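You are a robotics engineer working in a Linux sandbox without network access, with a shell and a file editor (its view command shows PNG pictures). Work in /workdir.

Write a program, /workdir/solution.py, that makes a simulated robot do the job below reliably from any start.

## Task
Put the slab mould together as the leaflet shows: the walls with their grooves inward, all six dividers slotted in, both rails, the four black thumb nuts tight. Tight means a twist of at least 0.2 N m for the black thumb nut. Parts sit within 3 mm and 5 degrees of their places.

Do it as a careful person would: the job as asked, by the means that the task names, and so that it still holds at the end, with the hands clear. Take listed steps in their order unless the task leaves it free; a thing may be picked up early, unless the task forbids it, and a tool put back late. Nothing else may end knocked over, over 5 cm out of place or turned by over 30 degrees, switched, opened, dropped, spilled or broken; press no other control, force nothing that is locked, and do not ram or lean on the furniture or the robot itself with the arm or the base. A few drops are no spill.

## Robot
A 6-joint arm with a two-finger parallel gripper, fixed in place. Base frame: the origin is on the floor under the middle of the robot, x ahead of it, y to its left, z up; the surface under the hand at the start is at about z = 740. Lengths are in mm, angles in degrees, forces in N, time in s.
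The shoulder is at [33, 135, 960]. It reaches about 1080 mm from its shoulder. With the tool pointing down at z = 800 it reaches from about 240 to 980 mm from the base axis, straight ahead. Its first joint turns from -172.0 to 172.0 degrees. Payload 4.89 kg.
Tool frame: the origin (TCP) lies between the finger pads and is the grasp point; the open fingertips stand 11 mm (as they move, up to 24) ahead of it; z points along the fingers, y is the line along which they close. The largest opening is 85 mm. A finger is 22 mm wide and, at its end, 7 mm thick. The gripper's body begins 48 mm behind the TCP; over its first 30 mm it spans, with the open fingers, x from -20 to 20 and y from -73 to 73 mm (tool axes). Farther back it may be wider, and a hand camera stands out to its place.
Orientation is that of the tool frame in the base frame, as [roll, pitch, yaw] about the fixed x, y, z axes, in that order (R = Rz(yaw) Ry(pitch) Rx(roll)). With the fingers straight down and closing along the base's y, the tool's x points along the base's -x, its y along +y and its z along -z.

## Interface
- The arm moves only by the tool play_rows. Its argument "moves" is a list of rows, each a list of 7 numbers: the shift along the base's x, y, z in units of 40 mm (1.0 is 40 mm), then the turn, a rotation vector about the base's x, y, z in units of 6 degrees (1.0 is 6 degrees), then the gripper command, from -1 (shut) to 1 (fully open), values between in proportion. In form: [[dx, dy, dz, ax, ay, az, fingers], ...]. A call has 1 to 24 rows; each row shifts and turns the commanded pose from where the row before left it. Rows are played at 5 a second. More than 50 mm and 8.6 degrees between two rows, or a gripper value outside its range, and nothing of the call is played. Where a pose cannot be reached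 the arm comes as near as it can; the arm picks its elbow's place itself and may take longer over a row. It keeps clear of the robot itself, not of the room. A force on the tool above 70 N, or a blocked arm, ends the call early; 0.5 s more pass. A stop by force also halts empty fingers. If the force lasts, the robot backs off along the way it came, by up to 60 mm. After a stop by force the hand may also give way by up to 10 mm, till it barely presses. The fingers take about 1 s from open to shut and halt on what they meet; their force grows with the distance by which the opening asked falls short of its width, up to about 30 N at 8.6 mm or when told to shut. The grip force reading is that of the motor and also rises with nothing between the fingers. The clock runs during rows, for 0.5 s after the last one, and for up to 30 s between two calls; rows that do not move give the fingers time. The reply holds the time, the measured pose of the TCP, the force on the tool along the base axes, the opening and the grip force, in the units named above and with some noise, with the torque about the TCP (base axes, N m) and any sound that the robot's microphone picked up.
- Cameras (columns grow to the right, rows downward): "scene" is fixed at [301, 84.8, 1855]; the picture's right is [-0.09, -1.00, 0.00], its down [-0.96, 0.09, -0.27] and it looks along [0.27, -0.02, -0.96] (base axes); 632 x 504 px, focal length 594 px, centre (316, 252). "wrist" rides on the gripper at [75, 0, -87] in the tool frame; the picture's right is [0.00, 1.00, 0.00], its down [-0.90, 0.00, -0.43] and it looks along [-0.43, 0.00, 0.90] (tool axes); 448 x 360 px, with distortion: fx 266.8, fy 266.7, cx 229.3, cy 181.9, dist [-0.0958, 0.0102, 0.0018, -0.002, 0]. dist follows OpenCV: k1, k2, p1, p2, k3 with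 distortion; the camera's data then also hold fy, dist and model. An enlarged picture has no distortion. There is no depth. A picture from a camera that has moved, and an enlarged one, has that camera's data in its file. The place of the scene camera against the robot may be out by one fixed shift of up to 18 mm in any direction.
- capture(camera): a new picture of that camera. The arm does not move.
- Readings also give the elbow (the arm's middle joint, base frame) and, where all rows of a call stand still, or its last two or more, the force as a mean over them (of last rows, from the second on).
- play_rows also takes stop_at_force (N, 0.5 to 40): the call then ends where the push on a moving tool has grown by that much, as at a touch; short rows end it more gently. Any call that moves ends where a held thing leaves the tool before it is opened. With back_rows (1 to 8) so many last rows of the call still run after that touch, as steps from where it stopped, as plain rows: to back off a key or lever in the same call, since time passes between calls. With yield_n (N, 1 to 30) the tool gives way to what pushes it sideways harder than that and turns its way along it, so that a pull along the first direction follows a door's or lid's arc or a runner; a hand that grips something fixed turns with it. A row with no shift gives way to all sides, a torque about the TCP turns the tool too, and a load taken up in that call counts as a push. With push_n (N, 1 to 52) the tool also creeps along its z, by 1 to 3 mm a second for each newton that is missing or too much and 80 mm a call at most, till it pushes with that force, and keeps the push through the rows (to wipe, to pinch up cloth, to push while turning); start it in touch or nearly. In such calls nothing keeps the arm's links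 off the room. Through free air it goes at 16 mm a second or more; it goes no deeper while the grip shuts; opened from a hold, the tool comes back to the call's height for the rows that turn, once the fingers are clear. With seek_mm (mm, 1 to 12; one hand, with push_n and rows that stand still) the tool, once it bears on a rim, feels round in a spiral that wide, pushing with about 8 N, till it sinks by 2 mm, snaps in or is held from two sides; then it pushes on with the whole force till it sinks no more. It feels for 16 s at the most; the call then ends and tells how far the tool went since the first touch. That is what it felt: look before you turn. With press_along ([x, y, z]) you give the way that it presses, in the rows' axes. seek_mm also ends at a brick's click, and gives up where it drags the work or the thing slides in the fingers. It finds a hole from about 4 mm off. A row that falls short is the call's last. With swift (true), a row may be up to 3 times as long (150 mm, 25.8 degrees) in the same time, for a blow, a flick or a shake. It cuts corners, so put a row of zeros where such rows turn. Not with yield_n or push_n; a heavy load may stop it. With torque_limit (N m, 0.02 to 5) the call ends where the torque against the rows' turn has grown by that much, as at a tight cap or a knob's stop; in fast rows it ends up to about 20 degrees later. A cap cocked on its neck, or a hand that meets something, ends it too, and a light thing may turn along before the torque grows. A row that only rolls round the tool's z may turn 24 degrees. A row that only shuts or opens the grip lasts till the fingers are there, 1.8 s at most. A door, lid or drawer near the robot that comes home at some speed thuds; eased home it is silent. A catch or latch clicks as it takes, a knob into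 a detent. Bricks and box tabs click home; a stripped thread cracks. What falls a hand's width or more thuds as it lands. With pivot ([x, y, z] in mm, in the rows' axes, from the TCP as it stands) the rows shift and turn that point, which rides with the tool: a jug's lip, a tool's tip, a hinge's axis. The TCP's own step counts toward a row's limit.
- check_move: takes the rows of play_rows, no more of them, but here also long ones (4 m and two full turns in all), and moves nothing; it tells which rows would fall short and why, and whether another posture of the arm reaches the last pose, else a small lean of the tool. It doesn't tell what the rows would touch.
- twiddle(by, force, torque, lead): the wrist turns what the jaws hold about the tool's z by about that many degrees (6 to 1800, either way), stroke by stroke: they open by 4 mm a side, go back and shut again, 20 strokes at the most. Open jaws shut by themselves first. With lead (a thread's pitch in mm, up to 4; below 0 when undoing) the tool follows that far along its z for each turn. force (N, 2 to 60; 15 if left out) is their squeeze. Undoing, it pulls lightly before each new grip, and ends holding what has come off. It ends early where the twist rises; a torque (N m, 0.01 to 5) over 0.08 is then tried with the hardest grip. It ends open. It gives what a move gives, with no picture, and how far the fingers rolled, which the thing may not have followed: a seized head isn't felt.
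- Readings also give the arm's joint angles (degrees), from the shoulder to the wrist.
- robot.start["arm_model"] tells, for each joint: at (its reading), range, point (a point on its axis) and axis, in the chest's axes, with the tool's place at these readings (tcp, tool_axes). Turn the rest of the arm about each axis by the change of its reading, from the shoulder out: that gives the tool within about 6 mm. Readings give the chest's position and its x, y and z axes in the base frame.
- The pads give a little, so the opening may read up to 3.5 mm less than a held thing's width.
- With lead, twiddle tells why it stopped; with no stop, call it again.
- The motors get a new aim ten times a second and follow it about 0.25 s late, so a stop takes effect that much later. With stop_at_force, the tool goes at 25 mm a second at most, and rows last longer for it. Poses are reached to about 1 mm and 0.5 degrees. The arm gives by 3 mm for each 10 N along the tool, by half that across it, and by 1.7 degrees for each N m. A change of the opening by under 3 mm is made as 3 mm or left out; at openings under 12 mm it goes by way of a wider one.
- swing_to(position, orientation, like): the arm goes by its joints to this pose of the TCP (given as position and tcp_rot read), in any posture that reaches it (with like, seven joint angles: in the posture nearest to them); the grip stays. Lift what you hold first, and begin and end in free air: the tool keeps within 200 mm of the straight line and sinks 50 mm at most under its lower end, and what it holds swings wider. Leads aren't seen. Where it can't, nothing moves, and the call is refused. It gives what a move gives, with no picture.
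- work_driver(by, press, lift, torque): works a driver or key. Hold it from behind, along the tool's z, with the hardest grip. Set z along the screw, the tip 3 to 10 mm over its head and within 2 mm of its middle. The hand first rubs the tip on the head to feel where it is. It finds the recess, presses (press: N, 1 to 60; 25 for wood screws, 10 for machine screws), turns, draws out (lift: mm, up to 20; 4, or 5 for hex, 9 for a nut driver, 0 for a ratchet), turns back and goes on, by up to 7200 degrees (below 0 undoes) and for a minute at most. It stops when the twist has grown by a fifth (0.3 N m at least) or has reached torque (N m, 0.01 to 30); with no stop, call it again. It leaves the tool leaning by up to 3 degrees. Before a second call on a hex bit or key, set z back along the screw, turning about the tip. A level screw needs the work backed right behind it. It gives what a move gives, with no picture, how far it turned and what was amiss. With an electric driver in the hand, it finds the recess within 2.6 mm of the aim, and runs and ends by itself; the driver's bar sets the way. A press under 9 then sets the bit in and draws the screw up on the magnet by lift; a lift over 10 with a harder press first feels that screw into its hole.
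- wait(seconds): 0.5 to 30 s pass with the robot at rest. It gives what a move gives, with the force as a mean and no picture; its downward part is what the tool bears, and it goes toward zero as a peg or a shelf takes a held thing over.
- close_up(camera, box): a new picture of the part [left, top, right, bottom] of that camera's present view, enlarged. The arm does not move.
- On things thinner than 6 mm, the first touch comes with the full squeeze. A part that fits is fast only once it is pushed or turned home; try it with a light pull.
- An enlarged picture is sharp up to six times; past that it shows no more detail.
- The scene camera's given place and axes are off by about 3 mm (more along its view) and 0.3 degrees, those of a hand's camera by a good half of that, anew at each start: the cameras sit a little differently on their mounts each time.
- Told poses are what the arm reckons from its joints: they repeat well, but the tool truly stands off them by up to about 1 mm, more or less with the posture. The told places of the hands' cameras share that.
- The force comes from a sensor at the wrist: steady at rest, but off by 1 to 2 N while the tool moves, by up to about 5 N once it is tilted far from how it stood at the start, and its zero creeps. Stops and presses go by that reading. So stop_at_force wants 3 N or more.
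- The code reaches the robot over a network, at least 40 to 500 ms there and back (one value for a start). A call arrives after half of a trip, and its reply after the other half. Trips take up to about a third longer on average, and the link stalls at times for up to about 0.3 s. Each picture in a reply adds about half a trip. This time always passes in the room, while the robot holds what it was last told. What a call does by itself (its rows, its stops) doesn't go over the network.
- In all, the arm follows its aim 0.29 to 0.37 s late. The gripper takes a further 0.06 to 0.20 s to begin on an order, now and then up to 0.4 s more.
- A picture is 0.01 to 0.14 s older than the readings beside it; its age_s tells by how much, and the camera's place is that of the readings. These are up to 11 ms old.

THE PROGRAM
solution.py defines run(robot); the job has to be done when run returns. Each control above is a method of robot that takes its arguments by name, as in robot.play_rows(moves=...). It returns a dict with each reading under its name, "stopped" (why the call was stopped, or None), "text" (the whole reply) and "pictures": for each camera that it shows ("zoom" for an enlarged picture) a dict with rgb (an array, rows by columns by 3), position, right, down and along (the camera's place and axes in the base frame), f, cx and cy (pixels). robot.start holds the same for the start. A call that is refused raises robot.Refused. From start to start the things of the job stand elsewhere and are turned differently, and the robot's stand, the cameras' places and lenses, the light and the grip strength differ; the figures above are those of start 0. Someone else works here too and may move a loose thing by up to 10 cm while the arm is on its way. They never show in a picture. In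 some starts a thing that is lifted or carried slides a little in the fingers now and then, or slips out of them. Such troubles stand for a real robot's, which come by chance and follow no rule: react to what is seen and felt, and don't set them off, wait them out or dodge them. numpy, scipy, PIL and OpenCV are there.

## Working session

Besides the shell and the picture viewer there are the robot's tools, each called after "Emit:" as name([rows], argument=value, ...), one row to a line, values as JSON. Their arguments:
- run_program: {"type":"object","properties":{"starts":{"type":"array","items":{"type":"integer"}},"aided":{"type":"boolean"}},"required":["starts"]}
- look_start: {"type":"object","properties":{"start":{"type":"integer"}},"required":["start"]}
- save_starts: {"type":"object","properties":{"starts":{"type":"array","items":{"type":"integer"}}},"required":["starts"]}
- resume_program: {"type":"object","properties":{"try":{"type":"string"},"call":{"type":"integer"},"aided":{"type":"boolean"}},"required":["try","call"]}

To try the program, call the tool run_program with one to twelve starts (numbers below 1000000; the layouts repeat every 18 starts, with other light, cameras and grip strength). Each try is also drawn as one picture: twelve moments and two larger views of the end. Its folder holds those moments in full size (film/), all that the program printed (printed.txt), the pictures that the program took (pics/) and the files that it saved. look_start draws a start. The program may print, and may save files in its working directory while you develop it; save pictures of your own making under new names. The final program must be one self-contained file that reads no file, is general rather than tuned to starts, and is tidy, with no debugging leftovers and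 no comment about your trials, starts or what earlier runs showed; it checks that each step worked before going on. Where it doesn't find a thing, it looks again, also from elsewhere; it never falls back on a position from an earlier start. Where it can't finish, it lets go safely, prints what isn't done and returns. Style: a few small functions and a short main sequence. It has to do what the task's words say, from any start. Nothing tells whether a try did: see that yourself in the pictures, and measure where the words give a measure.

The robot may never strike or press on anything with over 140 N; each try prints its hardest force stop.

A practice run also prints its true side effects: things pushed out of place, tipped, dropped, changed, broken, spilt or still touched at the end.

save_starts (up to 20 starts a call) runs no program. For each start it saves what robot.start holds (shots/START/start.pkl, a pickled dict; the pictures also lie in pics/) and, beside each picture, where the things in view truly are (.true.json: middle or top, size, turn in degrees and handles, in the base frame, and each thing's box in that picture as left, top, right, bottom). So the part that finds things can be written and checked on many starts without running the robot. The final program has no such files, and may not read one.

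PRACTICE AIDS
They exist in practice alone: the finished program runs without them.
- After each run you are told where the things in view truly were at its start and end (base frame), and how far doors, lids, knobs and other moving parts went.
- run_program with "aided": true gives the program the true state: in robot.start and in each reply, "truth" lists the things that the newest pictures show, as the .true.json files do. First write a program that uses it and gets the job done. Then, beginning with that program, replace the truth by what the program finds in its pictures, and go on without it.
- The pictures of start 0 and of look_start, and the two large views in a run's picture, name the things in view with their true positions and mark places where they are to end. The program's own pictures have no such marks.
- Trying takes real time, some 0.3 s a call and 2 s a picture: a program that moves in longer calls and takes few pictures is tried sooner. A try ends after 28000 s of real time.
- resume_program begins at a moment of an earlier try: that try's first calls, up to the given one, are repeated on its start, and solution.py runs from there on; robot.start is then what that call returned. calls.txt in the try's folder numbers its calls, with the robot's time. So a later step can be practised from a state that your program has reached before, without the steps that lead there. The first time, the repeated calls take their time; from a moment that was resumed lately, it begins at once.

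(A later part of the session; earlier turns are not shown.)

```bash
cd /workdir && cat src/a_geom.py src/b_vision.py
```

```text
import itertools

import cv2
import numpy as np
from scipy.optimize import least_squares
from scipy.spatial.transform import Rotation

TABLE = 740.0           # height of the bench
FLOOR = TABLE + 19.5    # height of the mould's floor
STUD_X, STUD_Y, STUD_TOP = 116.0, 93.5, 68.5


class Trouble(Exception):
    """A step went wrong in a way that calls for another look."""


# ---------------------------------------------------------------- poses

def pose(x=0.0, y=0.0, z=0.0, yaw=0.0, pitch=0.0, roll=0.0):
    T = np.eye(4)
    T[:3, :3] = Rotation.from_euler('xyz', [roll, pitch, yaw], degrees=True).as_matrix()
    T[:3, 3] = x, y, z
    return T


def twist(d):
    """The pose for a shift (mm) and a rotation vector (degrees)."""
    T = pose(*d[:3])
    T[:3, :3] = Rotation.from_rotvec(d[3:], degrees=True).as_matrix()
    return T


def untwist(T):
    return np.r_[T[:3, 3], Rotation.from_matrix(T[:3, :3]).as_rotvec(degrees=True)]


def apply(T, points):
    return np.asarray(points, float) @ T[:3, :3].T + T[:3, 3]


def bearing_of(v):
    return np.degrees(np.arctan2(v[1], v[0]))


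def yaw_of(T):
    return bearing_of(T[:2, 0])


def level(T, z):
    return pose(*T[:2, 3], z, yaw_of(T))


def unit(v):
    return v / np.maximum(np.linalg.norm(v, axis=-1, keepdims=True), 1e-9)


def wrap(angle):
    return (angle + 180.0) % 360.0 - 180.0


inv, norm = np.linalg.inv, np.linalg.norm


# ---------------------------------------------------------------- the parts

class Shape:
    """A kind of part. Its origin is the middle of its top, x its length, +y its grooved side.

    cuts are (x, width) of grooves `deep` into the +y side, or of slots from height slot[0] to slot[1].
    colour is (warmth, greenness, weight of brightness); rest is the height of its top as laid out.
    hold is where it is best gripped: how far off its middle, and how far down the fingertips reach.
    """

    def __init__(self, name, size, colour, rest, hold=None, cuts=(), deep=0.0, slot=None, holes=(), bevel=0.0):
        self.name, self.size, self.colour, self.rest = name, np.array(size, float), colour, rest
        self.hold, self.cuts, self.deep, self.bevel = hold, cuts, deep, bevel
        a, b, h = size[0] / 2, size[1] / 2, size[2]
        ends = [-a] + [x + s * w / 2 for x, w in cuts for s in (-1, 1)] + [a]
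        boxes = [[(x0, -b, -h), (x1, b, 0)] for x0, x1 in zip(ends[::2], ends[1::2])]
        if cuts:
            low, high = slot or (-h, 0)
            boxes.append([(-a, -b, low), (a, b - deep, high)])
        self.boxes = np.array(boxes, float)
        self.cores = self.boxes + np.array([[bevel] * 3, [-bevel] * 3])
        self.edges = np.vstack([box_edges(*core) for core in self.cores])
        marks = [ring(x, y, r, -1) for x, y, r in holes]
        if deep or (slot and slot[1] < 0):
            for x, w in cuts:
                for s in (-1, 1):
                    marks.append(line((x + s * w / 2, b - (deep or 2 * b) + 1, 0), (x + s * w / 2, b - 1, 0),
                                      (-s, 0, 0), 0.5))
        self.marks = np.vstack(marks) if marks else np.zeros((0, 9))
        spots = ([(b - k, 0) for k in (1.5, 2.5, 3.5)] if deep or not slot else
                 [(0, z) for z in np.linspace(2, 18, 5) * (1 if slot[1] == 0 else -1) - h * (slot[1] == 0)])
        self.hollows = np.array([(x + dx, y, z) for x, _ in cuts for dx in (-1, 0, 1) for y, z in spots])


def line(p, q, outward=(0, 0, 0), step=2.0):
    """Rows of (point, tangent, outward direction) along a line."""
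    p, q = np.array(p, float), np.array(q, float)
    n = int(np.clip(norm(q - p) / step, 5, 70))
    points = p + (np.arange(n)[:, None] + 1) / (n + 1) * (q - p)
    return np.hstack([points, np.tile(np.r_[unit(q - p), outward], (n, 1))])


def ring(x, y, r, sign):
    a = np.radians(np.arange(0, 360, 15 if sign < 0 else 5))
    c, s, o = np.cos(a), np.sin(a), np.zeros(len(a))
    return np.stack([x + r * c, y + r * s, o, -s, c, o, sign * c, sign * s, o], 1)


def box_edges(low, high):
    corners = list(itertools.product(*zip(low, high)))
    return np.vstack([line(p, q, step=2.0 if p[0] != q[0] or p[2] != q[2] else 0.7)
                      for p, q in itertools.combinations(corners, 2) if np.sum(np.not_equal(p, q)) == 1])


WOOD = (0.48, 0.08, 1.0)
BASE = Shape('base', (290, 230, 0.6), (-0.025, 0.045, 3.0), FLOOR)
LONG_WALL = Shape('long wall', (264, 24, 45), WOOD, TABLE + 45, (34, 29), [(-STUD_X, 17.2), (STUD_X, 17.2)],
                  deep=5, holes=[(-STUD_X, -2.5, 3.65), (STUD_X, -2.5, 3.65)])
END_WALL = Shape('end wall', (166, 16, 45), WOOD, TABLE + 45, (0, 29), [(-27, 5.2), (27, 5.2)], deep=5, bevel=1.0)
LONG_DIVIDER = Shape('long divider', (223.4, 4, 44), (-0.55, 0.035, 1.0), TABLE + 51, (0, 21),
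                     [(x, 6.5) for x in (-66, -22, 22, 66)], slot=(-44, -23), bevel=0.5)
CROSS_DIVIDER = Shape('cross divider', (155.6, 4, 44), (-0.01, -0.01, 3.0), TABLE + 51, (0, 21),
                      [(-27, 5), (27, 5)], slot=(-21, 0), bevel=0.5)
RAIL = Shape('rail', (212, 20, 9), (0.68, 0.01, 0.0), TABLE + 21, (10, 7.5),
             holes=[(-STUD_Y, 0, 3.85), (STUD_Y, 0, 3.85)], bevel=0.4)
NUT = Shape('thumb nut', (25, 25, 16), (-0.02, -0.01, -2.0), TABLE + 16, (0, 14))
LEAFLET = Shape('leaflet', (420, 20, 0.6), (0.0, 0.0, 3.0), TABLE)
SEAM = Shape('foot of the side wall', (640, 14, 0.6), (0.0, 0.0, -10.0), TABLE)
WALLS, DIVIDERS = (LONG_WALL, END_WALL), (LONG_DIVIDER, CROSS_DIVIDER)
CORNERS = [(sx * STUD_X, sy * STUD_Y) for sx, sy in ((1, 1), (-1, -1), (1, -1), (-1, 1))]
BASE_BOXES = np.array([[(-145, -115, -20), (145, 115, 0)]] +
                      [[(x - 3, y - 3, 0), (x + 3, y + 3, STUD_TOP)] for x, y in CORNERS])

# A leaflet's frame: the middle of its foot, with y to the back. It leans back, here as a flight of steps.
BOARD_BOXES = np.array([[(-213, 10 * k - 3, 0), (213, 150, 19 * (k + 1))] for k in range(14)])
FRONT_BOXES = np.array([[(-2000, -2000, 0), (2000, -560, 50)]])  # where the bench ends

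# The stretch of rack or rest under each part that is laid out on one.
STAND_BOXES = {shape: np.array([[(-x, -y, 0), (x, y, z)]]) for shape, x, y, z in
               ((LONG_DIVIDER, 55, 20, 20), (CROSS_DIVIDER, 55, 20, 20), (RAIL, 65, 30, 12))}

# The room's frame: the bench's far left corner. The walls, room for switches on them, and the next workplace's leaflet.
ROOM_BOXES = np.array([[(0, 0, 0), (2000, 500, 900)], [(-500, -2000, 0), (0, 500, 900)], [(0, -2000, 290), (16, 0, 900)],
                       *(BOARD_BOXES + (1228, -190, 0))])

# The leaflet's steps: the part, its seats on the base, what it slots into, and how far down it slides.
STEPS = [(LONG_WALL, [pose(0, -91, 45), pose(0, 91, 45, 180)], None, STUD_TOP),
         (END_WALL, [pose(s * STUD_X, 0, 45, s * 90) for s in (-1, 1)], LONG_WALL, 45.0),
         (LONG_DIVIDER, [pose(0, y, 44) for y in (-27, 27)], END_WALL, 45.0),
         (CROSS_DIVIDER, [pose(x, 0, 44, 90) for x in (-22, 22, -66, 66)], LONG_DIVIDER, 45.0),
         (RAIL, [pose(s * STUD_X, 0, 54, 90) for s in (-1, 1)], None, STUD_TOP - 45),
         (NUT, [pose(x, y, 70) for x, y in CORNERS], None, STUD_TOP - 54)]


# ---------------------------------------------------------------- pictures

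def tones(rgb):
    """Brightness, warmth and greenness on a log scale, which leaves the last two alone under shade."""
    r, g, b = np.moveaxis(np.log(rgb + 4.0), -1, 0)
    return np.stack([(r + g + b) / 3, r - b, g - (r + b) / 2], -1)


def grey_of(views):
    """The tones of the grey bench, which is most of what is light and smooth in wide pictures."""
    t = tones(cv2.blur(np.vstack([view.rgb for view in views]), (5, 5)))
    rough = cv2.morphologyEx(t[..., 0], cv2.MORPH_GRADIENT, np.ones((15, 15)))
    return np.median(t[(rough < np.median(rough)) & (t[..., 0] > np.median(t[..., 0]) - 0.4)], 0)


def likeness(shape, t):
    """How much tones (taken against grey) look like that part; only differences of this matter."""
    warm, green, weight = shape.colour
    return weight * t[..., 0] - np.hypot((t[..., 1] - warm) / 0.2, (t[..., 2] - green) / 0.035)


class View:
    """A picture with its camera; `fix` corrects the told place of that camera."""

    def __init__(self, picture, grey, fix):
        self.rgb, self.grey, self.fix = picture['rgb'].astype(np.float32), grey, fix
        self.told = pose(*picture['position'])
        axes = np.column_stack([picture[k] for k in ('right', 'down', 'along')])
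        self.told[:3, :3] = Rotation.from_matrix(axes).as_matrix()
        self.f, self.centre = picture['f'], np.array([picture['cx'], picture['cy']]) - 0.5
        self.size = np.array(self.rgb.shape[1::-1])

    @property
    def pose(self):
        return self.told @ self.fix

    def project(self, points):
        p = apply(inv(self.pose), points)
        return p[..., :2] / np.maximum(p[..., 2:], 1.0) * self.f + self.centre

    def inside(self, uv, margin=0.0):
        return ((uv >= margin) & (uv <= self.size - 1 - margin)).all(-1)

    def sample(self, uv, image=None):
        uv = uv.astype(np.float32)
        return cv2.remap(self.rgb if image is None else image, uv[..., 0], uv[..., 1], cv2.INTER_LINEAR,
                         borderMode=cv2.BORDER_REPLICATE)


def reach_of_rays(boxes, T, eye, points, grow=0.0):
    """Where each ray from the eye through a point first meets the boxes: 1 is at the point, inf a miss."""
    back = inv(T)
    origin = apply(back, eye)
    step = apply(back, points) - origin
    step[abs(step) < 1e-9] = 1e-9
    low = (boxes[:, None, 0] - grow - origin) / step
    high = (boxes[:, None, 1] + grow - origin) / step
    enter, leave = np.minimum(low, high).max(-1), np.maximum(low, high).min(-1)
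    return np.where((enter < leave) & (leave > 0), enter, np.inf).min(0)


def outline(shape, eye):
    """Rows of (point, tangent, outward) along the edges of a part that show from the eye, all in its frame."""
    if shape is NUT:
        rim = ring(0, 0, shape.size[0] / 2 + 0.3, 1)
        rim[:, 2] = np.where(((eye - rim[:, :3]) * rim[:, 6:]).sum(1) > 0, -10.3, -0.8)
        return rim
    points, tangents = shape.edges[:, :3], shape.edges[:, 3:6]
    across = unit(np.cross(tangents, points - eye))
    found = [shape.marks] if eye[2] > 0 else []
    for out in (across, -across):
        clear = [np.isinf(reach_of_rays(shape.cores, np.eye(4), eye, points + d * out))
                 for d in (0.05, shape.bevel + 1.0, -0.05)]
        found.append(np.hstack([points + shape.bevel * out, tangents, out])[clear[0] & clear[1] & ~clear[2]])
    return np.vstack(found)


def showing(pieces, T, eye, blockers):
    """For each (shape, place) of a group at T: the shape and its unhidden outline in the group's frame."""
    for shape, place in pieces:
        rows = outline(shape, apply(inv(T @ place), eye))
        rows = np.hstack([apply(place, rows[:, :3]), rows[:, 3:6] @ place[:3, :3].T, rows[:, 6:] @ place[:3, :3].T])
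        others = [(s.boxes, T @ p) for s, p in pieces if p is not place and s is not BASE]
        for boxes, where in list(blockers) + others:
            rows = rows[reach_of_rays(boxes, where, eye, apply(T, rows[:, :3]), 1.0) > 1.0]
        yield shape, rows


def alone(shape):
    return [(shape, np.eye(4))]


class Traces:
    """Colour profiles across the expected outline of a part in one view, and how edge-like each spot is."""

    def __init__(self, shape, rows, T, view, span):
        self.view, self.points, self.slack = view, rows[:, :3], 0.5 * (shape is NUT)
        self.uv = view.project(apply(T, self.points))
        along, out = (view.project(apply(T, self.points + 0.1 * rows[:, k:k + 3])) - self.uv for k in (3, 6))
        along = unit(along)
        self.normal = unit(out - along * (out * along).sum(1, keepdims=True))
        self.mm = apply(inv(view.pose) @ T, self.points)[:, 2] / view.f
        self.half = int(np.clip(span / np.median(self.mm), 3, 200)) + 6
        grid = self.uv[:, None] + np.arange(-self.half, self.half + 1)[:, None] * self.normal[:, None]
        self.rgb = np.mean([view.sample(grid + k * along[:, None]) for k in (-2, -1, 0, 1, 2)], 0)
        like = likeness(shape, tones(self.rgb) - view.grey).astype(np.float32)
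        step = cv2.filter2D(like, -1, np.float32([[1, 2, 1, 0, -1, -2, -1]]) / 4, borderType=cv2.BORDER_REPLICATE)
        self.step = np.maximum(step, 0) * view.inside(grid, 2)

    def offsets(self, T):
        """How far (px) the outline would lie outward of the traces' middles with the part at T."""
        return ((self.view.project(apply(T, self.points)) - self.uv) * self.normal).sum(1)

    def slopes(self, T):
        return (np.stack([self.offsets(T @ nudge) for nudge in NUDGES], 1) - self.offsets(T)[:, None]) / 0.05

    def pick(self, T, span):
        """The best edge within span (mm) of the outline at T: its offset (px) and its weight."""
        k, rows = np.arange(2 * self.half + 1), np.arange(len(self.uv))[:, None]
        away = (k - self.half - self.offsets(T)[:, None]) / np.maximum(span / self.mm, 1.5)[:, None]
        peaks = self.step >= cv2.dilate(self.step, np.ones((1, 3)))
        merit = np.minimum(self.step, 2.0) * peaks * np.exp(-0.5 * away ** 2) * (abs(away) < 2)
        best = 5 + merit[:, 5:-5].argmax(1)[:, None]
        near = self.rgb[rows, best + np.arange(-4, 5)]
        contrast = unit(near[:, 1:3].mean(1) - near[:, -3:-1].mean(1))
        fall = np.maximum(-np.diff((near * contrast[:, None]).sum(-1)), 0) * [0.3, 0.8, 1, 1, 1, 1, 0.8, 0.3]
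        fine = (fall ** 2 * np.arange(-3.5, 4)).sum(1) / ((fall ** 2).sum(1) + 1e-6)
        strength = self.step[rows, best][:, 0] * (merit[rows, best][:, 0] > 0)
        return best[:, 0] - self.half + fine, np.clip((strength - 0.25) / 0.5, 0, 1)


NUDGES = [twist(0.05 * d) for d in np.eye(6)]


def traces_of(pieces, T, views, blockers, span):
    """The views are all taken from one place."""
    traces = []
    for shape, rows in showing(pieces, T, views[0].pose[:3, 3], blockers) if views else ():
        for view in views:
            seen = rows[view.inside(view.project(apply(T, rows[:, :3])), 4)]
            if len(seen):
                traces.append(Traces(shape, seen, T, view, span))
    return traces


def lattice(*ranges):
    return np.array(list(itertools.product(*[np.linspace(-r, r, 15) if r else [0.0] for r in ranges])))


def search(pieces, T, views, blockers, steps):
    """The pose, one of those twists away from T, whose outline lies best on edges."""
    ranges = abs(steps).max(0)
    lever = np.radians(ranges[3:].max()) * pieces[0][0].size[0] / 2
    traces = traces_of(pieces, T, views, blockers, ranges[:3].max() + lever)
    score = -0.01 * norm(steps / np.maximum(ranges, 1e-9), axis=1) * (1 + sum(len(t.points) for t in traces))
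    for t in traces:
        blur = max(0.7, ranges[:3].max() / 14 / np.median(t.mm))
        wide = cv2.dilate(np.minimum(t.step, 1.5), np.ones((1, 2 * int(blur) + 1)))
        wide = cv2.GaussianBlur(wide, (2 * int(2 * blur) + 1, 1), blur)
        at = np.clip(np.rint(steps @ t.slopes(T).T).astype(int) + t.half, 0, 2 * t.half)
        score = score + wide[np.arange(len(wide)), at].sum(1)
    return T @ twist(steps[score.argmax()])


def fit(pieces, T, views, blockers, sigma):
    """Settles T on the edges, held to where it began by sigma. Gives the pose and the share of edge found."""
    prior, sigma, share = T, np.array(sigma, float), 0.0
    for spans in ((1.5, 1.0, 0.6), (0.5, 0.35, 0.25)):
        traces = traces_of(pieces, T, views, blockers, 2 * spans[0])
        for span in spans if traces else ():
            H = np.diag(1 / sigma ** 2)
            g = -H @ untwist(inv(prior) @ T)
            hits = []
            for t in traces:
                at, weight = t.pick(T, span + t.slack)
                miss, J = at - t.offsets(T), t.slopes(T)
                scale = np.maximum((span + 2 * t.slack) / t.mm, 0.6)
                w = weight / (1 + (miss / scale) ** 2) ** 2 / np.maximum(0.25 / t.mm, 1.0) ** 2
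                H, g = H + J.T @ (J * w[:, None]), g + J.T @ (w * miss)
                hits.append((weight > 0.3) & (abs(miss) < np.maximum((0.4 + t.slack) / t.mm, 1.0)))
            T, share = T @ twist(np.linalg.solve(H, g)), np.concatenate(hits).mean()
    return T, share


def find(pieces, T, views, blockers, reach, sigma):
    """Finds a group that lies level within reach (mm) of T. Gives its pose and the share of edge found."""
    turn = 0.0 if pieces[0][0] is NUT else 50.0 / pieces[0][0].size[0]
    for r in (reach, reach / 4) if reach > 4 else (reach,):
        T = search(pieces, T, views, blockers, lattice(r, r, 0, 0, 0, r * turn * 2))
    return fit(pieces, T, views, blockers, sigma)


def find_slid(shape, T, tcp, views, blockers):
    """Finds a part that was gripped at T. When it slides between the pads it sinks, and tips toward its heavy end."""
    off = 0.0 if shape is NUT else apply(inv(T), tcp)[0]
    tip = -off / (off ** 2 + 28 ** 2)
    way = np.array([tip * shape.hold[1] / 2, 0, -1, 0, np.degrees(tip), 0])
    for low, high in ((0, 13), (-2, 2)):
        T = search(alone(shape), T, views, blockers, np.linspace(low, high, 21)[:, None] * way)
    return fit(alone(shape), T, views, blockers, (0.7, 0.3, 1, 0.02, 0.01 + abs(off) / 25, 0.003 if shape is NUT else 0.3))


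def filled(shape, T, views):
    """How much like the part itself its cuts look. Of two ways round, the right one gives less."""
    points = apply(T, shape.hollows)
    seen = [view.sample(uv[None])[0, view.inside(uv, 2)] for view in views for uv in [view.project(points)]]
    return likeness(shape, tones(np.vstack(seen)) - views[0].grey).mean()
```

```bash
cd /workdir && cat src/c_arm.py src/d_survey.py src/e_plan.py
```

```text
# ---------------------------------------------------------------- arm and hand camera

def downward(x, y, z, yaw):
    """The tool pointing down, with its x (the camera's side) toward yaw."""
    return pose(x, y, z, yaw, 0, 180)


def raised(T, dz):
    return pose(z=dz) @ T


def tip_of(opening):
    """How far the fingertips stand ahead of the TCP."""
    return 24.3 - 57.0 * (1 - np.sqrt(1 - ((opening / 2 - 5) / 57.0) ** 2))


def hand_boxes(opening):
    """The fingers and the hand's body as boxes in the tool's frame; the last one is the camera."""
    y, z = opening / 2, tip_of(opening)
    finger = np.array([[(-11, y, z - 15), (11, y + 8, z)], [(-12, y, z - 40), (12, y + 14, z - 15)],
                       [(-20, y - 2, z - 52), (20, y + 30, z - 34)], [(-20, y - 2, -80), (20, 73, z - 48)]])
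    body = [[(-20, -40, -80), (20, 40, -48)], [(-68, -45, -160), (45, 45, -68)], [(45, -18, -125), (98, 18, -66)]]
    return np.vstack([finger, np.sort(finger * [1, -1, 1], axis=1), body])


class Arm:
    def __init__(self, robot):
        self.robot, self.opening, self.bias = robot, 85.0, np.zeros(3)
        self.read(robot.start)
        self.lens = robot.start['pictures']['wrist']
        self.grey, self.fix = np.zeros(3), np.eye(4)
        self.mount = inv(self.pose) @ View(self.lens, self.grey, self.fix).told
        self.foot = np.add(robot.start['arm_model']['point'][0], robot.start['chest position'])

    def read(self, reply):
        self.state, self.pose = reply, pose(*(reply['position'] + self.bias), *reply['tcp_rot'][::-1])
        return not reply['stopped']

    def joints(self, T):
        """For the tool at T: the first and last joint's angle, the wrist's middle and the forearm's end."""
        wrist = apply(T, (0, 0, -242))
        x, y = (wrist - self.foot)[:2]
        first = np.arctan2(y, x) - np.arcsin(min(134.0 / np.hypot(x, y), 1.0))
        side = np.array([-np.sin(first), np.cos(first), 0.0])
        out = unit(np.cross(T[:3, 2], side))
        last = np.arctan2(out @ T[:3, 1], -out @ T[:3, 0])
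        return np.degrees(first), np.degrees(last), wrist, wrist - 100 * out - 134 * side

    def wrist(self, T):
        """Points along the middle of the wrist's three housings."""
        _, _, wrist, forearm = self.joints(T)
        return np.vstack([np.linspace(apply(T, (0, 0, -150)), apply(T, (0, 0, -260)), 4), np.linspace(wrist, forearm, 5)])

    def reaches(self, T):
        _, last, _, forearm = self.joints(T)
        return abs(last) < 168 and 130 < norm(forearm - self.foot) < 809

    def row(self, start, end):
        turn = Rotation.from_matrix(end[:3, :3] @ start[:3, :3].T).as_rotvec(degrees=True)
        return np.r_[(end[:3, 3] - start[:3, 3]) / 40, turn / 6, self.opening / 42.5 - 1]

    def rows(self, poses, step=35.0, turn=8.0):
        rows = []
        for start, end in zip([self.pose] + poses, poses):
            whole = self.row(start, end)
            n = int(np.ceil(max(norm(whole[:3]) * 40 / step, norm(whole[3:6]) * 6 / turn, 0.5)))
            rows += [np.r_[whole[:6] / n, whole[6]].tolist()] * n
        return rows

    def still(self, count):
        return [self.row(np.eye(4), np.eye(4)).tolist()] * count

    def play(self, rows, **options):
        """Plays the rows; says whether all of them ran. Only the touch that was asked for may end them early."""
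        for k in range(0, len(rows), 24):
            if not self.read(self.robot.play_rows(moves=rows[k:k + 24], **options)):
                if 'left the tool' in self.state['stopped'] or not options:
                    raise Trouble(self.state['stopped'].split(';')[0])
                return False
        return True

    def move(self, *poses, step=35.0, rest=2, **options):
        return self.play(self.rows(list(poses), step) + self.still(rest), **options)

    def feel(self, goal, step=3.0, force=5.0):
        """Goes slowly toward the goal until it touches something; says whether it came all the way."""
        return self.move(goal, step=step, rest=0, stop_at_force=force)

    @property
    def lowest(self):
        """The height of the lowest fingertip."""
        return apply(self.pose, [(x, 0, tip_of(self.state['grip_width'])) for x in (-11, 11)])[:, 2].min()

    def between(self, start, end):
        """Poses from start to end that turn the hand the way round that its last joint allows."""
        spins = [first + 180 - last for first, last, *_ in map(self.joints, (start, end))]
        tilts = [untwist(T @ inv(downward(0, 0, 0, spin)))[3:] for T, spin in zip((start, end), spins)]
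        count, poses = int(abs(spins[1] - spins[0]) // 45) + 1, []
        for k in np.arange(1, count + 1) / count:
            place, tilt, spin = (a + k * (b - a) for a, b in ((start[:3, 3], end[:3, 3]), tilts, spins))
            poses.append(twist(np.r_[place, tilt]) @ downward(0, 0, 0, spin))
        return poses

    def settle(self, goal):
        """Comes to the goal finely. Tiny steps aren't followed, so an axis that is off swings out and back."""
        for k in range(9):
            self.locate()
            miss = self.row(self.pose, goal)[:6]
            off = abs(miss * [40, 40, 40, 6, 6, 6]) > (0.24, 0.24, 0.8, 0.2, 0.2, 0.08)
            if not off.any() or k == 8:
                return miss * [40, 40, 40, 6, 6, 6], k
            swing, fingers = off * [0.07, 0.07, 0.07, 0.2, 0.2, 0.25], self.still(1)[0][6]
            out = swing + off * miss * (0.6 if k else 1.0)
            self.play([[*out, fingers], *self.still(1), [*-swing, fingers], *self.still(2)])

    def agree(self, pairs):
        """Makes readings and pictures tell the same tool pose, from pairs (pose read, camera's told pose)."""
        A = np.vstack([np.hstack([T[:3, :3], np.eye(3)[:, :2]]) for T, _ in pairs])
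        v = np.linalg.lstsq(A, np.concatenate([(told - T)[:3, 3] for T, told in pairs]), rcond=None)[0]
        self.mount[:3, :3] = Rotation.from_matrix([(inv(T) @ told)[:3, :3] for T, told in pairs]).mean().as_matrix()
        self.mount[:3, 3], self.bias = v[:3], self.bias + [*v[3:], 0]

    def grip(self, opening):
        self.opening = opening
        self.play(self.still(6))
        return self.state['grip_width']

    @property
    def camera(self):
        return self.pose @ self.mount @ self.fix

    def pixels(self, points):
        """Where points lie in the hand camera's own, distorted picture."""
        p = apply(inv(self.camera), points)
        xy = np.clip(p[:, :2] / np.maximum(p[:, 2:], 1.0), -1.5, 1.5)
        k1, k2 = self.lens.get('dist', (0, 0))[:2]
        r = (xy ** 2).sum(1, keepdims=True)
        return xy * (1 + k1 * r + k2 * r * r) * self.lens['f'] + [self.lens['cx'], self.lens['cy']]

    def picture(self, box=None):
        box = [0, 0, *self.lens['rgb'].shape[1::-1]] if box is None else [int(v) for v in box]
        view = View(self.robot.close_up(camera='wrist', box=box)['pictures']['zoom'], self.grey, self.fix)
        self.pose = view.told @ inv(self.mount)
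        return view

    def locate(self):
        """A picture tells the hand's pose more finely than a move's readings do."""
        self.picture([200, 160, 250, 200])

    def glance(self):
        """A wide picture, without the part that the fingers reach into."""
        view = self.picture()
        view.size[1] = view.centre[1] + 0.12 * view.f
        view.rgb = view.rgb[:view.size[1]]
        return view

    def look(self, pieces, T, blockers, zoom=2.5, margin=12):
        """Enlarged pictures that between them cover what shows of a group of parts at T."""
        points = np.vstack([rows[:, :3] for _, rows in showing(pieces, T, self.camera[:3, 3], blockers)])
        size = np.array(self.lens['rgb'].shape[1::-1])
        uv, tile, views = self.pixels(apply(T, points)), size / zoom, []
        uv = uv[((uv > 2) & (uv < size - 2)).all(1)]
        if not len(uv):
            return views
        low, high = np.maximum(uv.min(0) - margin, 0), np.minimum(uv.max(0) + margin, size)
        counts = np.ceil((high - low) / tile).astype(int)
        for cell in itertools.product(*map(range, counts)):
            middle = low + (np.array(cell) + 0.5) * (high - low) / counts
            corner = np.clip(middle - tile / 2, 0, size - tile)
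            if (abs(uv - middle) < (high - low) / counts / 2).all(1).sum() >= 8:
                views.append(self.picture(np.r_[corner, corner + tile]))
        return views

    def fingers(self):
        return [(hand_boxes(self.state['grip_width'])[:-2], self.pose)]


# ---------------------------------------------------------------- finding things on the bench

def chart(shape, views, frame, count):
    """A square map of how much each spot looks like that part, at its top and lower down. Steep views count most.

    frame takes the map's pixels (column, row, 1) to places on the bench.
    """
    spots = np.dstack(np.meshgrid(range(count), range(count))) @ frame[:2, :2].T + frame[:2, 2]
    floor = likeness(shape, np.zeros(3)) - (2.0 if shape in DIVIDERS else 0.6)
    total, weights = 1e-6 * floor, 1e-6
    for view in views:
        rgb = cv2.GaussianBlur(view.rgb, (0, 0), np.clip(shape.size[1] / 18, 0.3, 1.4))
        like = np.maximum(likeness(shape, tones(rgb) - view.grey), floor).astype(np.float32)
        fade = cv2.distanceTransform(np.pad(np.ones(view.size[::-1] - 2, np.uint8), 1), cv2.DIST_C, 3).clip(0, 20)
        lens = np.array([[view.f, 0, view.centre[0]], [0, view.f, view.centre[1]], [0, 0, 1]])
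        layers = []
        for z in (shape.rest, shape.rest - 0.8 * shape.size[2]):
            H = lens @ inv(view.pose)[:3] @ np.insert(frame, 2, [0, 0, z], 0)
            layers.append(cv2.warpPerspective(np.dstack([like, fade]), H, (count, count),
                                              flags=cv2.INTER_LINEAR | cv2.WARP_INVERSE_MAP))
        column = np.minimum(*layers)
        like, fade = np.moveaxis(0.6 * layers[0] + 0.4 * column if shape in DIVIDERS else column, -1, 0)
        weight = fade / (1 + ((spots - view.pose[:2, 3]) ** 2).sum(-1) / 200 ** 2) ** 3
        total, weights = total + weight * like, weights + weight
    return (total / weights).astype(np.float32)


def contrast(shape, image, mm):
    """By how much the part's footprint, laid along the rows at each pixel, stands out from what is around it."""
    length, width = (int(v / mm) // 2 * 2 + 1 for v in shape.size[:2] * (0.7 if shape is NUT else 1.0))
    strip, gap = int(np.clip(width // 2, 2, 4)), 3.0 if shape is NUT else 1.5

    def mean(size, dx=0.0, dy=0.0):
        return np.roll(cv2.blur(image, size), (-round(dy), -round(dx)), (0, 1))

    front, back = (mean((length, strip), dy=s * ((width + strip) / 2 + gap)) for s in (-1, 1))
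    ends = np.maximum(*(mean((strip, width), dx=s * ((length + strip) / 2 + gap)) for s in (-1, 1)))
    sides = front if shape in (LEAFLET, SEAM) else np.maximum(front, back)
    return mean((length, width)) - (np.maximum(sides, ends) if shape is NUT else 0.75 * sides + 0.25 * ends)


def candidates(shape, views, near, radius, turn=90.0):
    """Poses within radius and turn of `near` at which that part may lie, as (merit, pose), the likeliest first."""
    mm = float(np.clip(shape.size[1] / 5, 1.3, 2.5 if shape is NUT else 5.0))
    count = int(2 * (radius + shape.size[0] / 2 + 20) / mm)
    half, near = (count - 1) / 2, level(near, shape.rest)
    image = chart(shape, views, near[np.ix_((0, 1, 3), (0, 1, 3))] @ [[mm, 0, -mm * half], [0, mm, -mm * half], [0, 0, 1]], count)
    if shape is LEAFLET:
        image = cv2.morphologyEx(image, cv2.MORPH_CLOSE, np.ones((21, 21)))
    found, kept = [], []
    for yaw in [0.0] if shape is NUT else np.arange(-turn, turn, np.degrees(4 * mm / shape.size[0])):
        turned = cv2.warpAffine(image, cv2.getRotationMatrix2D((half, half), yaw, 1.0), (count, count),
                                borderMode=cv2.BORDER_REPLICATE)
        merit = contrast(shape, turned, mm)
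        for row, column in np.argwhere((merit > 0.25) & (merit >= cv2.dilate(merit, np.ones((15, 15))))):
            if np.hypot(row - half, column - half) * mm < radius:
                found.append((merit[row, column], yaw, (column - half) * mm, (row - half) * mm))
    for merit, yaw, x, y in sorted(found, reverse=True)[:1000]:
        T = near @ pose(yaw=yaw) @ pose(x, y)
        if len(kept) < 16 and not any(covers(shape, K, T) for _, K in kept):
            kept.append((merit, T))
    return kept


def covers(shape, T, other):
    """Whether the middle of the other pose lies on the part at T."""
    return (abs(apply(inv(T), other[:3, 3])[:2]) < shape.size[:2] / 2 + 10).all()


def confirm(pieces, T, views):
    """Fits a candidate to its edges in the two views that show it best. Gives its pose and the share of edge found."""
    shape = pieces[0][0]
    points = apply(T, shape.edges[::10, :3])

    def flaws(view):
        return norm((view.pose - T)[:2, 3]) + 1000 * (1 - view.inside(view.project(points), 6).mean())

    sigma = (5, 5, 0.05, 0.02, 0.02, 0.01 if shape is NUT else 3)
    fits = [find(pieces, T, [view], [], 5.0, sigma) for view in sorted(views, key=flaws)[:2]]
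    return max(fits, key=lambda one: one[1])[0], np.mean([share for _, share in fits])


# ---------------------------------------------------------------- grips and room for the hand

CARRY = 905.0  # height of the TCP on its way: what it holds then clears the studs


def above(T):
    return raised(T, max(CARRY - T[2, 3], 0.0))


def grid_over(box, step):
    axes = [np.linspace(a, b, int((b - a) / step) + 2) for a, b in zip(*box)]
    return np.array(list(itertools.product(*axes)))


def hand_points(opening):
    return np.vstack([grid_over(box, 4 if box[1, 2] > 0 else 12) for box in hand_boxes(opening)])


def clearance(points, obstacles):
    """The least distance from the points to any of the obstacles, which are (boxes, pose)."""
    least = np.inf
    for boxes, T in obstacles:
        p = apply(inv(T), points)
        least = min(least, norm(np.maximum(np.maximum(boxes[:, None, 0] - p, p - boxes[:, None, 1]), 0), axis=-1).min())
    return least


def opening_for(shape):
    return shape.size[1] + 16.0


def grip_pose(shape, side, along, pitch, roll):
    """The tool's pose in the frame of a part that it grips."""
    deep = shape.hold[1] - 11 * abs(np.sin(np.radians(pitch))) - shape.size[1] / 2 * abs(np.sin(np.radians(roll)))
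    return pose(yaw=side) @ pose(along, 0, -deep / 2, 0, pitch, roll) @ downward(0, 0, tip_of(shape.size[1]) - deep / 2, 0)


def grips_of(shape):
    """Every way to grip a part, as (cost, side, along, pitch, roll), the handiest first."""
    best = shape.hold[0]
    if shape is NUT:
        ways = itertools.product(range(0, 360, 15), [0], [0], range(-24, 25, 4))
    elif shape in WALLS:
        alongs = best + np.arange(-100, 101, 20)
        ways = itertools.product((0, 180), alongs[abs(alongs) < 0.3 * shape.size[0]], range(-36, 37, 6), range(-12, 13, 4))
    else:
        ways = itertools.product((0, 180), [best], range(-24, 25, 4), (-3, 0, 3))
    return sorted((abs(along - best) / 15 + abs(pitch) / 5 + abs(roll) / 3, side, along, pitch, roll)
                  for side, along, pitch, roll in ways)


def ways_round(shape, seat):
    """The poses in which a part is right in that seat."""
    turns = [0] if shape in WALLS else range(0, 360, 30 if shape is NUT else 180)
    return [seat @ pose(yaw=turn) for turn in turns]


def seat_between(seat, mates):
    """The seat, moved into line with the nearest cut of each of two parts that are in place."""
    ends = []
    for shape, place in mates:
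        y = shape.size[1] / 2 - shape.deep if shape.deep else 0
        cuts = apply(inv(seat) @ place, [(x, y, 0) for x, _ in shape.cuts])
        ends.append(cuts[abs(cuts[:, 1]).argmin(), :2])
    if len(ends) < 2:
        return seat
    a, b = sorted(ends, key=lambda end: end[0])
    return seat @ pose(*(a + b) / 2, 0, bearing_of(b - a))


def way_round(start, end):
    """The corners to go by from start to end, in the mould's frame, so as not to pass over its cells."""
    corners = np.array([(150, 125), (-150, 125), (-150, -125), (150, -125)])

    def length(vias):
        path = np.vstack([np.linspace(a, b, 30) for a, b in zip([start, *vias], [*vias, end])])
        return norm(np.diff(path, axis=0), axis=1).sum() + 100 * (abs(path) < (114, 90)).all(1).sum()

    return min((vias for count in range(3) for vias in itertools.permutations(corners, count)), key=length)
```

```bash
cd /workdir && cat src/f_bench.py src/g_job.py
```

```text
# ---------------------------------------------------------------- what is where

class Bench:
    """Keeps track of the things on the bench, and takes the hand among them."""

    def __init__(self, robot):
        self.arm = Arm(robot)
        self.room = self.board = self.base = self.plane = None
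        self.loose, self.placed, self.lost, self.stands, self.held, self.sweeps = [], [], [], [], None, 0

    def obstacles(self):
        return ([(BASE_BOXES, self.base), (BOARD_BOXES, self.board), (ROOM_BOXES, self.room)] +
                [(shape.boxes, self.base @ place) for shape, place in self.placed] +
                [(shape.boxes, T) for shape, T in self.loose])

    def lane(self, T):
        """T, drawn in until a long part can be turned there without meeting the leaflet or the side wall."""
        forward = max(0.0, (30.0 if self.held is NUT else 135.0) + apply(inv(self.board), T[:3, 3])[1])
        inward = max(0.0, 175.0 - apply(inv(self.room), T[:3, 3])[0])
        return pose(*(inward * self.room[:3, 0] - forward * self.board[:3, 1])) @ T

    def travel(self, goal):
        arm = self.arm
        start, end = self.lane(above(arm.pose)), self.lane(goal)
        arm.move(above(arm.pose), start, *arm.between(start, end), goal, rest=3)

    def admits(self, *tools):
        """Whether the arm reaches these poses with its wrist clear of everything."""
        return all(map(self.arm.reaches, tools)) and clearance(np.vstack([self.arm.wrist(T) for T in tools]), self.obstacles()) > 48

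    def spots(self, shape):
        """Poses in which a part could stand by itself on the bench, the roomiest and nearest first."""
        (length, _, height), taken, found = shape.size, self.obstacles() + self.stands + [(FRONT_BOXES, self.board)], []
        footprint = grid_over([(-length / 2, -20, 5 - height), (length / 2, 20, 5 - height)], 25)
        for x, y, turn in itertools.product(range(-400, 401, 50), range(-480, -150, 40), (90, 0)):
            top = apply(self.board, (x, y, height))
            T = pose(*top, bearing_of(top - self.arm.foot) + turn)
            room = min(clearance(apply(T, footprint), taken), 70)
            cost = norm(top - self.arm.pose[:3, 3]) / 20 + abs(norm((top - self.arm.foot)[:2]) - 500) / 20 - room - turn / 10
            found += [(cost, T), (cost, T @ pose(yaw=180))] if room > 15 else []
        return [T for _, T in sorted(found, key=lambda one: one[0])]

    def find_leaflet(self):
        """Looks out over the bench for the leaflet, which tells how the bench runs and where its back is."""
        arm, views = self.arm, []
        arm.move(raised(arm.pose, 1080 - arm.pose[2, 3]), rest=0)
        for bearings in ((-45, -15, 15), (0, -30, -60)):
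            for bearing in bearings:
                goal = pose(*arm.foot[:2], 0, bearing) @ pose(430, 0, 1080, 0, -28) @ downward(0, 0, 0, 180)
                arm.move(*arm.between(arm.pose, goal), rest=3)
                views.append(arm.glance())
            arm.grey[:] = grey_of(views)
            for merit, T in candidates(LEAFLET, views, pose(*(arm.foot + (700, -200, 0)), -100), 500, 70):
                if merit > 0.6 and apply(inv(T), arm.foot)[1] < -450:
                    self.board = T @ pose(0, -LEAFLET.size[1] / 2)
                    self.room = self.board @ pose(-490, 190)
                    return
        raise Trouble('the leaflet does not show')

    def view_from_above(self, spot, turn):
        """A wide picture of that spot, from as nearly above it as the arm's reach and the room allow."""
        arm, back = self.arm, bearing_of(apply(self.board, (50, -470, 0)) - spot)
        for lean in range(0, 51, 5):
            T = pose(*spot[:2], TABLE, back, lean) @ downward(0, 0, 280, yaw_of(self.board) + turn - back)
            if arm.reaches(T) and np.allclose(self.lane(T), T):
                self.travel(T)
                return [arm.glance()]
        return []

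    def sweep(self):
        """Wide pictures of the whole workplace, out along its back and home along its front; each time from new places."""
        shift, self.sweeps = (0, 40, -30)[self.sweeps % 3], self.sweeps + 1
        xs = np.arange(-460, 500, 135) + shift
        stops = [(x, -80 + shift, 0) for x in xs] + [(x, -370 - shift, 180) for x in xs[::-1]]
        return [view for x, y, turn in stops for view in self.view_from_above(apply(self.board, (x, y, 0)), turn)]

    def find_side_wall(self, views):
        for merit, T in candidates(SEAM, views, self.board @ pose(-580, -200, 0, -90), 120, 8):
            if merit > 1.5:
                seam = T @ pose(0, -2, 0, 90)
                self.room = seam @ pose(0, apply(inv(seam), self.board[:3, 3])[1] + 190)
                return

    def find_base(self, views):
        near = self.board @ pose(0, -280) if self.base is None else self.base
        for _, T in candidates(BASE, views, near, 400)[:4]:
            T, share = confirm(alone(BASE) + self.placed, T, views)
            if share > 0.55:
                self.base = level(T, FLOOR)
                return True
        return False

    def find_parts(self, views):
        """Lists the parts that still lie loose."""
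        self.loose = []
        for shape, seats, *_ in STEPS:
            wanted = len(seats) - [kind for kind, _ in self.placed].count(shape) - (shape is self.held)
            for _, T in candidates(shape, views, self.board @ pose(0, -200), 660) if wanted else ():
                if wanted and not any(covers(kind, K, T) for kind, K in self.loose + [(BASE, self.base)]):
                    T, share = confirm(alone(shape), T, views)
                    if share > (0.7 if shape is NUT else 0.6):
                        self.loose.append((shape, T))
                        wanted -= 1
            if wanted: print('  MISSING', wanted, shape.name)  # dbg

    def calibrate(self):
        """Finds how the hand camera truly sits, from views of the base that have to agree."""
        arm, corners, shots, pairs = self.arm, grid_over(BASE.boxes[0], 999)[1::2], [], []
        for turn, aside in ((-130, 0), (-70, -60), (0, 60), (0, -60), (70, 60), (130, 0)):
            yaw = bearing_of(arm.foot - self.base[:3, 3]) + turn
            self.travel(downward(*self.base[:2, 3], 985, yaw) @ pose(65, aside))
            read = arm.pose
            views = arm.look(alone(BASE), self.base, arm.fingers(), margin=20)
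            pairs.append((read, views[0].told))
            T, share = find(alone(BASE), self.base, views, arm.fingers(), 8.0, (9, 9, 9, 1, 1, 3))
            if share > 0.6:
                shots.append((views[0].told, apply(inv(views[0].pose) @ T, corners)))

        def misses(v):
            rows = [v[:6] / [3, 3, 3, 0.3, 0.3, 0.3] * 0.1, v[8:9] * 10]
            for told, seen in shots:
                p = apply(inv(told @ twist(v[:6])) @ self.base @ twist(v[6:]), corners)
                rows.append(((p[:, :2] / p[:, 2:] - seen[:, :2] / seen[:, 2:]) * seen[:, 2:]).ravel())
            return np.concatenate(rows)

        while len(shots) >= 4:
            v = least_squares(misses, np.zeros(12), loss='soft_l1', f_scale=0.3).x
            worst = abs(misses(v)[7:]).reshape(len(shots), -1).max(1)
            print('fix', v.round(2), worst.round(2))  # dbg
            if worst.max() < 0.8:
                arm.fix[:] = twist(v[:6])
                self.base = self.plane = self.base @ twist(v[6:])
                arm.agree(pairs)
                return True
            del shots[worst.argmax()]
        return False

    def survey(self):
        """Finds everything anew."""
        if self.board is None:
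            self.find_leaflet()
        for _ in range(3):
            views = self.sweep()
            if self.plane is None:
                self.find_side_wall(views)
            if self.find_base(views) and (self.plane is not None or self.calibrate()):
                self.find_parts(views)
                self.stands = self.stands or [(STAND_BOXES[shape], level(T, TABLE)) for shape, T in self.loose if shape in STAND_BOXES]
                return views
        raise Trouble('the base does not show')

    def sight_mould(self, blockers, kinds=(), everything=False):
        """Finds the base from where the hand stands, by its own edges and those of the given kinds of parts."""
        pieces = alone(BASE) + [part for part in self.placed if part[0] in kinds]
        views = self.arm.look(alone(BASE) + self.placed if everything else pieces, self.base, blockers)
        blockers = blockers + [(s.boxes, self.base @ place) for s, place in self.placed if s not in kinds]
        T = self.plane @ level(inv(self.plane) @ self.base, 0)
        T, share = find(pieces, T, views, blockers, 4.0, (2, 2, 0.3 if everything else 0.04, 0.01, 0.01, 1))
        print('  mould', untwist(inv(self.base) @ T).round(2), round(share, 2), len(views))  # dbg
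        if share < 0.55:
            raise Trouble('the mould is not where it was')
        self.base = T
        return views

    def inspect(self):
        """Measures where each part sits on the base; one that isn't down in its seat counts as loose again."""
        arm, home = self.arm, bearing_of(self.arm.foot - self.base[:3, 3])
        yaw = min((yaw_of(self.base) + k for k in (-90, 90)), key=lambda a: abs(wrap(a - home)))
        self.travel(downward(*self.base[:2, 3], 995, yaw) @ pose(25))
        views, seated = self.sight_mould(arm.fingers(), everything=True), []
        for shape, place in self.placed:
            blockers = arm.fingers() + [(s.boxes, self.base @ p) for s, p in self.placed if p is not place]
            T, share = find(alone(shape), self.base @ place, views, blockers, 1.5, (0.5, 0.5, 0.02, 0.02, 0.01, 0.3))
            seated.append((shape, inv(self.base) @ T))
            if place is self.placed[-1][1] or len(self.placed) in (12, 16):  # dbg
                F, better = fit(alone(shape), T, views, blockers, (1, 1, 3, 0.02, 3, 0.3))  # dbg
                print('  seen', shape.name, seated[-1][1][:3, 3].round(2), yaw_of(seated[-1][1]).round(2), round(share, 2), untwist(inv(T) @ F).round(1), round(better, 2))  # dbg
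        self.placed = seated


# ---------------------------------------------------------------- taking and fitting

class Job(Bench):
    """held is the kind of part in the fingers. gripped is its pose in the tool's frame as taken, grip as last seen."""

    grip = gripped = None

    def choose_grip(self, shape, T, seat):
        """The handiest grip that has room. Gives the tool's pose, the part's pose in it, and whether it can be seated."""
        arm, points, obstacles = self.arm, hand_points(opening_for(shape)), self.obstacles()
        goals, best = ways_round(shape, self.base @ seat), (np.inf, None)
        for cost, side, along, pitch, roll in grips_of(shape):
            if cost >= best[0]:
                break
            tool, grip = T @ grip_pose(shape, side, along, pitch, roll), inv(grip_pose(shape, side, along, pitch, 0))
            if self.admits(tool, above(tool)):
                room = clearance(apply(tool, points), obstacles)
                handy = any(arm.reaches(goal @ inv(grip)) for goal in goals) and (
                    shape not in WALLS or (abs(pitch) <= 12 and abs(along - shape.hold[0]) <= 20))
                cost += 5 * (not handy) + max(0, 6 - room) + abs(arm.joints(tool)[1]) / 1000
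                if room > 1.5 and cost < best[0]:
                    best = cost, (tool, grip, handy)
                    note = side, along, pitch, roll, round(room, 1), handy  # dbg
        if best[1] is None:
            raise Trouble('there is no way to grip the %s' % shape.name)
        print('  grip', *note)  # dbg
        return best[1]

    def sight_loose(self, shape, T):
        """Finds a loose part closely from where the hand stands, and for a wall which side its grooves are on."""
        arm, sigma = self.arm, (5, 5, 0.05, 0.1, 0.1, 0.01) if shape is NUT else (5, 5, 0.4, 0.1, 0.1, 3)
        blockers = arm.fingers() + [(kind.boxes, K) for kind, K in self.loose if K is not T]
        views = arm.look(alone(shape), T, blockers, margin=20)
        found, share = find(alone(shape), T, views, blockers, 8.0, sigma)
        if shape in WALLS and share > 0.5:
            print('  sides', [round(float(filled(shape, found @ pose(yaw=turn), views)), 2) for turn in (0, 180)])  # dbg
            found = min((found, found @ pose(yaw=180)), key=lambda way: filled(shape, way, views))
            found, share = find(alone(shape), found, views, blockers, 2.0, sigma)
        print('  loose', untwist(inv(T) @ found).round(2), [round(float(share), 2)], len(views))  # dbg
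        if share < 0.6:
            raise Trouble('the %s is not where it was' % shape.name)
        return found

    def sight_held(self):
        """Finds how the part sits in the fingers; says whether it has slid since the last look."""
        arm, shape, blockers = self.arm, self.held, self.arm.fingers()
        views = arm.look(alone(shape), arm.pose @ self.gripped, blockers, margin=25)
        T, share = find_slid(shape, arm.pose @ self.gripped, arm.pose[:3, 3], views, blockers)
        print('  held', untwist(inv(arm.pose @ self.gripped) @ T).round(2), round(share, 2), arm.state['grip_width'], arm.state['clock'])  # dbg
        if share < 0.5 or not self.holding():
            raise Trouble('the %s does not show in the fingers' % shape.name)
        change, self.grip = untwist(inv(arm.pose @ self.grip) @ T), inv(arm.pose) @ T
        return (abs(change[::2]) > (0.6, 3.5, 0.8)).any()

    def holding(self):
        return self.held is not None and abs(self.arm.state['grip_width'] - self.held.size[1]) < 2.0

    def pick(self, shape, seat):
        """Lifts the nearest loose part of that kind; says whether it can be seated as it is held."""
        arm = self.arm
        index = min((k for k, (kind, _) in enumerate(self.loose) if kind is shape),
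                    key=lambda k: norm((self.loose[k][1] - self.base)[:2, 3]))
        T = self.loose[index][1]
        try:
            arm.opening = opening_for(shape)
            self.travel(above(self.choose_grip(shape, T, seat)[0]))
            T = self.sight_loose(shape, T)
            self.loose[index] = shape, T
            tool, grip, handy = self.choose_grip(shape, T, seat)
        finally:
            del self.loose[index]
            self.lost.append((shape, T[:3, 3]))
        if norm(untwist(inv(arm.pose) @ tool)[3:]) > 15:
            self.travel(above(tool))
        arm.move(above(tool), raised(tool, shape.hold[1] + 12))
        if not arm.move(tool, step=4.0, stop_at_force=5):
            raise Trouble('the fingers met something')
        arm.locate()
        off = untwist(inv(tool @ grip) @ arm.pose @ grip)
        self.grip = self.gripped = grip @ inv(twist(off * [1, 0, 1, 0, 1, 0]))
        if abs(arm.grip(0.0) - shape.size[1]) > 2.0:
            raise Trouble('the fingers missed the %s' % shape.name)
        print('  closed', arm.state['grip_width'], arm.state['force'], arm.state['grasp_force'], off.round(2))  # dbg
        self.held = self.lost.pop()[0]
        arm.move(raised(tool, 30), step=10.0, rest=0)
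        return handy

    def release(self):
        arm, shape, self.held = self.arm, self.held, None
        arm.grip(opening_for(shape) - 4)
        arm.move(raised(arm.pose, shape.hold[1] + 8), step=12.0, rest=0)

    def set_down(self):
        """Stands the held part on a clear spot of the bench."""
        arm, shape = self.arm, self.held
        tool = next(T for spot in self.spots(shape) for T in [spot @ inv(self.grip)] if self.admits(T, above(T)))
        self.travel(above(tool))
        arm.move(raised(tool, 35))
        arm.feel(raised(tool, -3))
        self.loose.append((shape, level(arm.pose @ self.grip, TABLE + shape.size[2])))
        self.release()

    def aim(self, seat, slide):
        """Holds the part just over its seat. Gives the tool's pose for the seated part."""
        arm, tool = self.arm, self.base @ seat @ inv(self.grip)
        if self.held is NUT:
            for corner in way_round(apply(inv(self.base), arm.pose[:3, 3])[:2], seat[:2, 3]):
                self.travel(above(pose(*self.base[:3, :2] @ (corner - seat[:2, 3])) @ tool))
            self.travel(above(tool))
            self.sight_held()
        else:
            inward = -unit(self.base[:3, :2] @ seat[:2, 3])
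            self.travel(above(pose(*(35 * inward - 30 * tool[:3, 0])) @ tool))
            self.sight_held()
            arm.move(above(pose(*(25 * inward + 25 * tool[:3, 0])) @ tool), rest=3)
        self.sight_mould(arm.fingers() + [(self.held.boxes, arm.pose @ self.grip)], WALLS + (LONG_DIVIDER, RAIL))
        for _ in range(4):
            tool, grip = self.base @ seat @ inv(self.grip), self.grip
            arm.move(raised(tool, max(slide + 25, arm.pose[2, 3] - tool[2, 3])), rest=0)
            arm.feel(raised(tool, slide + 7), step=5.0)
            print('  settle', *[np.round(v, 2) for v in arm.settle(raised(tool, slide + 7))])
            if not self.sight_held():
                return tool
        raise Trouble('the %s keeps sliding in the fingers' % self.held.name)

    def lower(self, tool, slide):
        """Slides the held part down toward that pose of the tool; says whether it is well on its way into the seat."""
        arm = self.arm
        if arm.feel(raised(arm.pose, -14), step=1.0, force=6):
            arm.feel(raised(arm.pose, tool[2, 3] - 1 - arm.pose[2, 3]), force=4 if self.held is NUT else 8)
        print('  lower', not arm.state['stopped'], untwist(arm.pose @ inv(tool))[3:].round(2), (arm.pose - tool)[:3, 3].round(2), arm.state['force'], arm.state['torque'])  # dbg
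        return arm.pose[2, 3] - tool[2, 3] < max(0.4 * slide, 10.0)

    def screw(self, seat):
        """Turns the nut under the hand down until it is tight; says whether it is."""
        arm, self.held = self.arm, None
        start = self.base @ seat @ pose(z=5.5) @ inv(self.gripped)
        for _ in range(8):
            arm.read(arm.robot.twiddle(by=1800, lead=1.0, torque=0.35))
            print('  twiddle', untwist(inv(start) @ arm.pose).round(1), arm.state['stopped'], arm.state['fingers rolled'], arm.state['strokes'])  # dbg
            arm.opening = opening_for(NUT) - 4
            if 'torque asked for' in (arm.state['stopped'] or ''):
                break
            arm.move(*arm.between(arm.pose, start))
        arm.move(raised(arm.pose, 25), step=12.0, rest=0)
        return 'torque asked for' in (arm.state['stopped'] or 'torque asked for')

    def press_home(self, seat):
        """Presses on the middle of a part with shut fingers; says whether its top is as low as the seat's."""
        arm, top = self.arm, (self.base @ seat)[:3, 3]
        arm.opening = 0.0
        arm.move(downward(*top + (0, 0, tip_of(0) + 30), yaw_of(arm.pose)), rest=4)
        missed = arm.feel(raised(arm.pose, -34), step=2.5, force=8)
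        high = arm.lowest - top[2]
        print('  press', missed, round(high, 1))  # dbg
        arm.move(raised(arm.pose, 15), rest=0)
        return not missed and abs(high) < 2.0

    def fit_part(self, shape, seat, mate, slide):
        """Takes a part of that kind and puts it into the seat."""
        arm = self.arm
        if not self.pick(shape, seat):
            self.set_down()
            self.pick(shape, seat)
        seat = seat_between(seat, [part for part in self.placed if part[0] is mate])
        seat = min(ways_round(shape, seat), key=lambda way: abs(arm.joints(self.base @ way @ inv(self.grip))[1]))
        if not any(self.lower(self.aim(seat, slide), slide) for _ in range(2)):
            raise Trouble('the %s does not go in' % shape.name)
        self.lost.append((shape, (self.base @ seat)[:3, 3]))
        self.screw(seat) if shape is NUT else self.release()
        if not self.press_home(seat):
            raise Trouble('the %s is not down in its seat' % shape.name)
        self.placed.append((self.lost.pop()[0], seat))
        self.inspect()


def run(robot):
    job = Job(robot)
    job.survey()
    for shape, seats, mate, slide in STEPS:
        for k, seat in enumerate(seats):
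            print(shape.name, k, job.arm.state['clock'])  # dbg
            job.fit_part(shape, seat, mate, slide)
```

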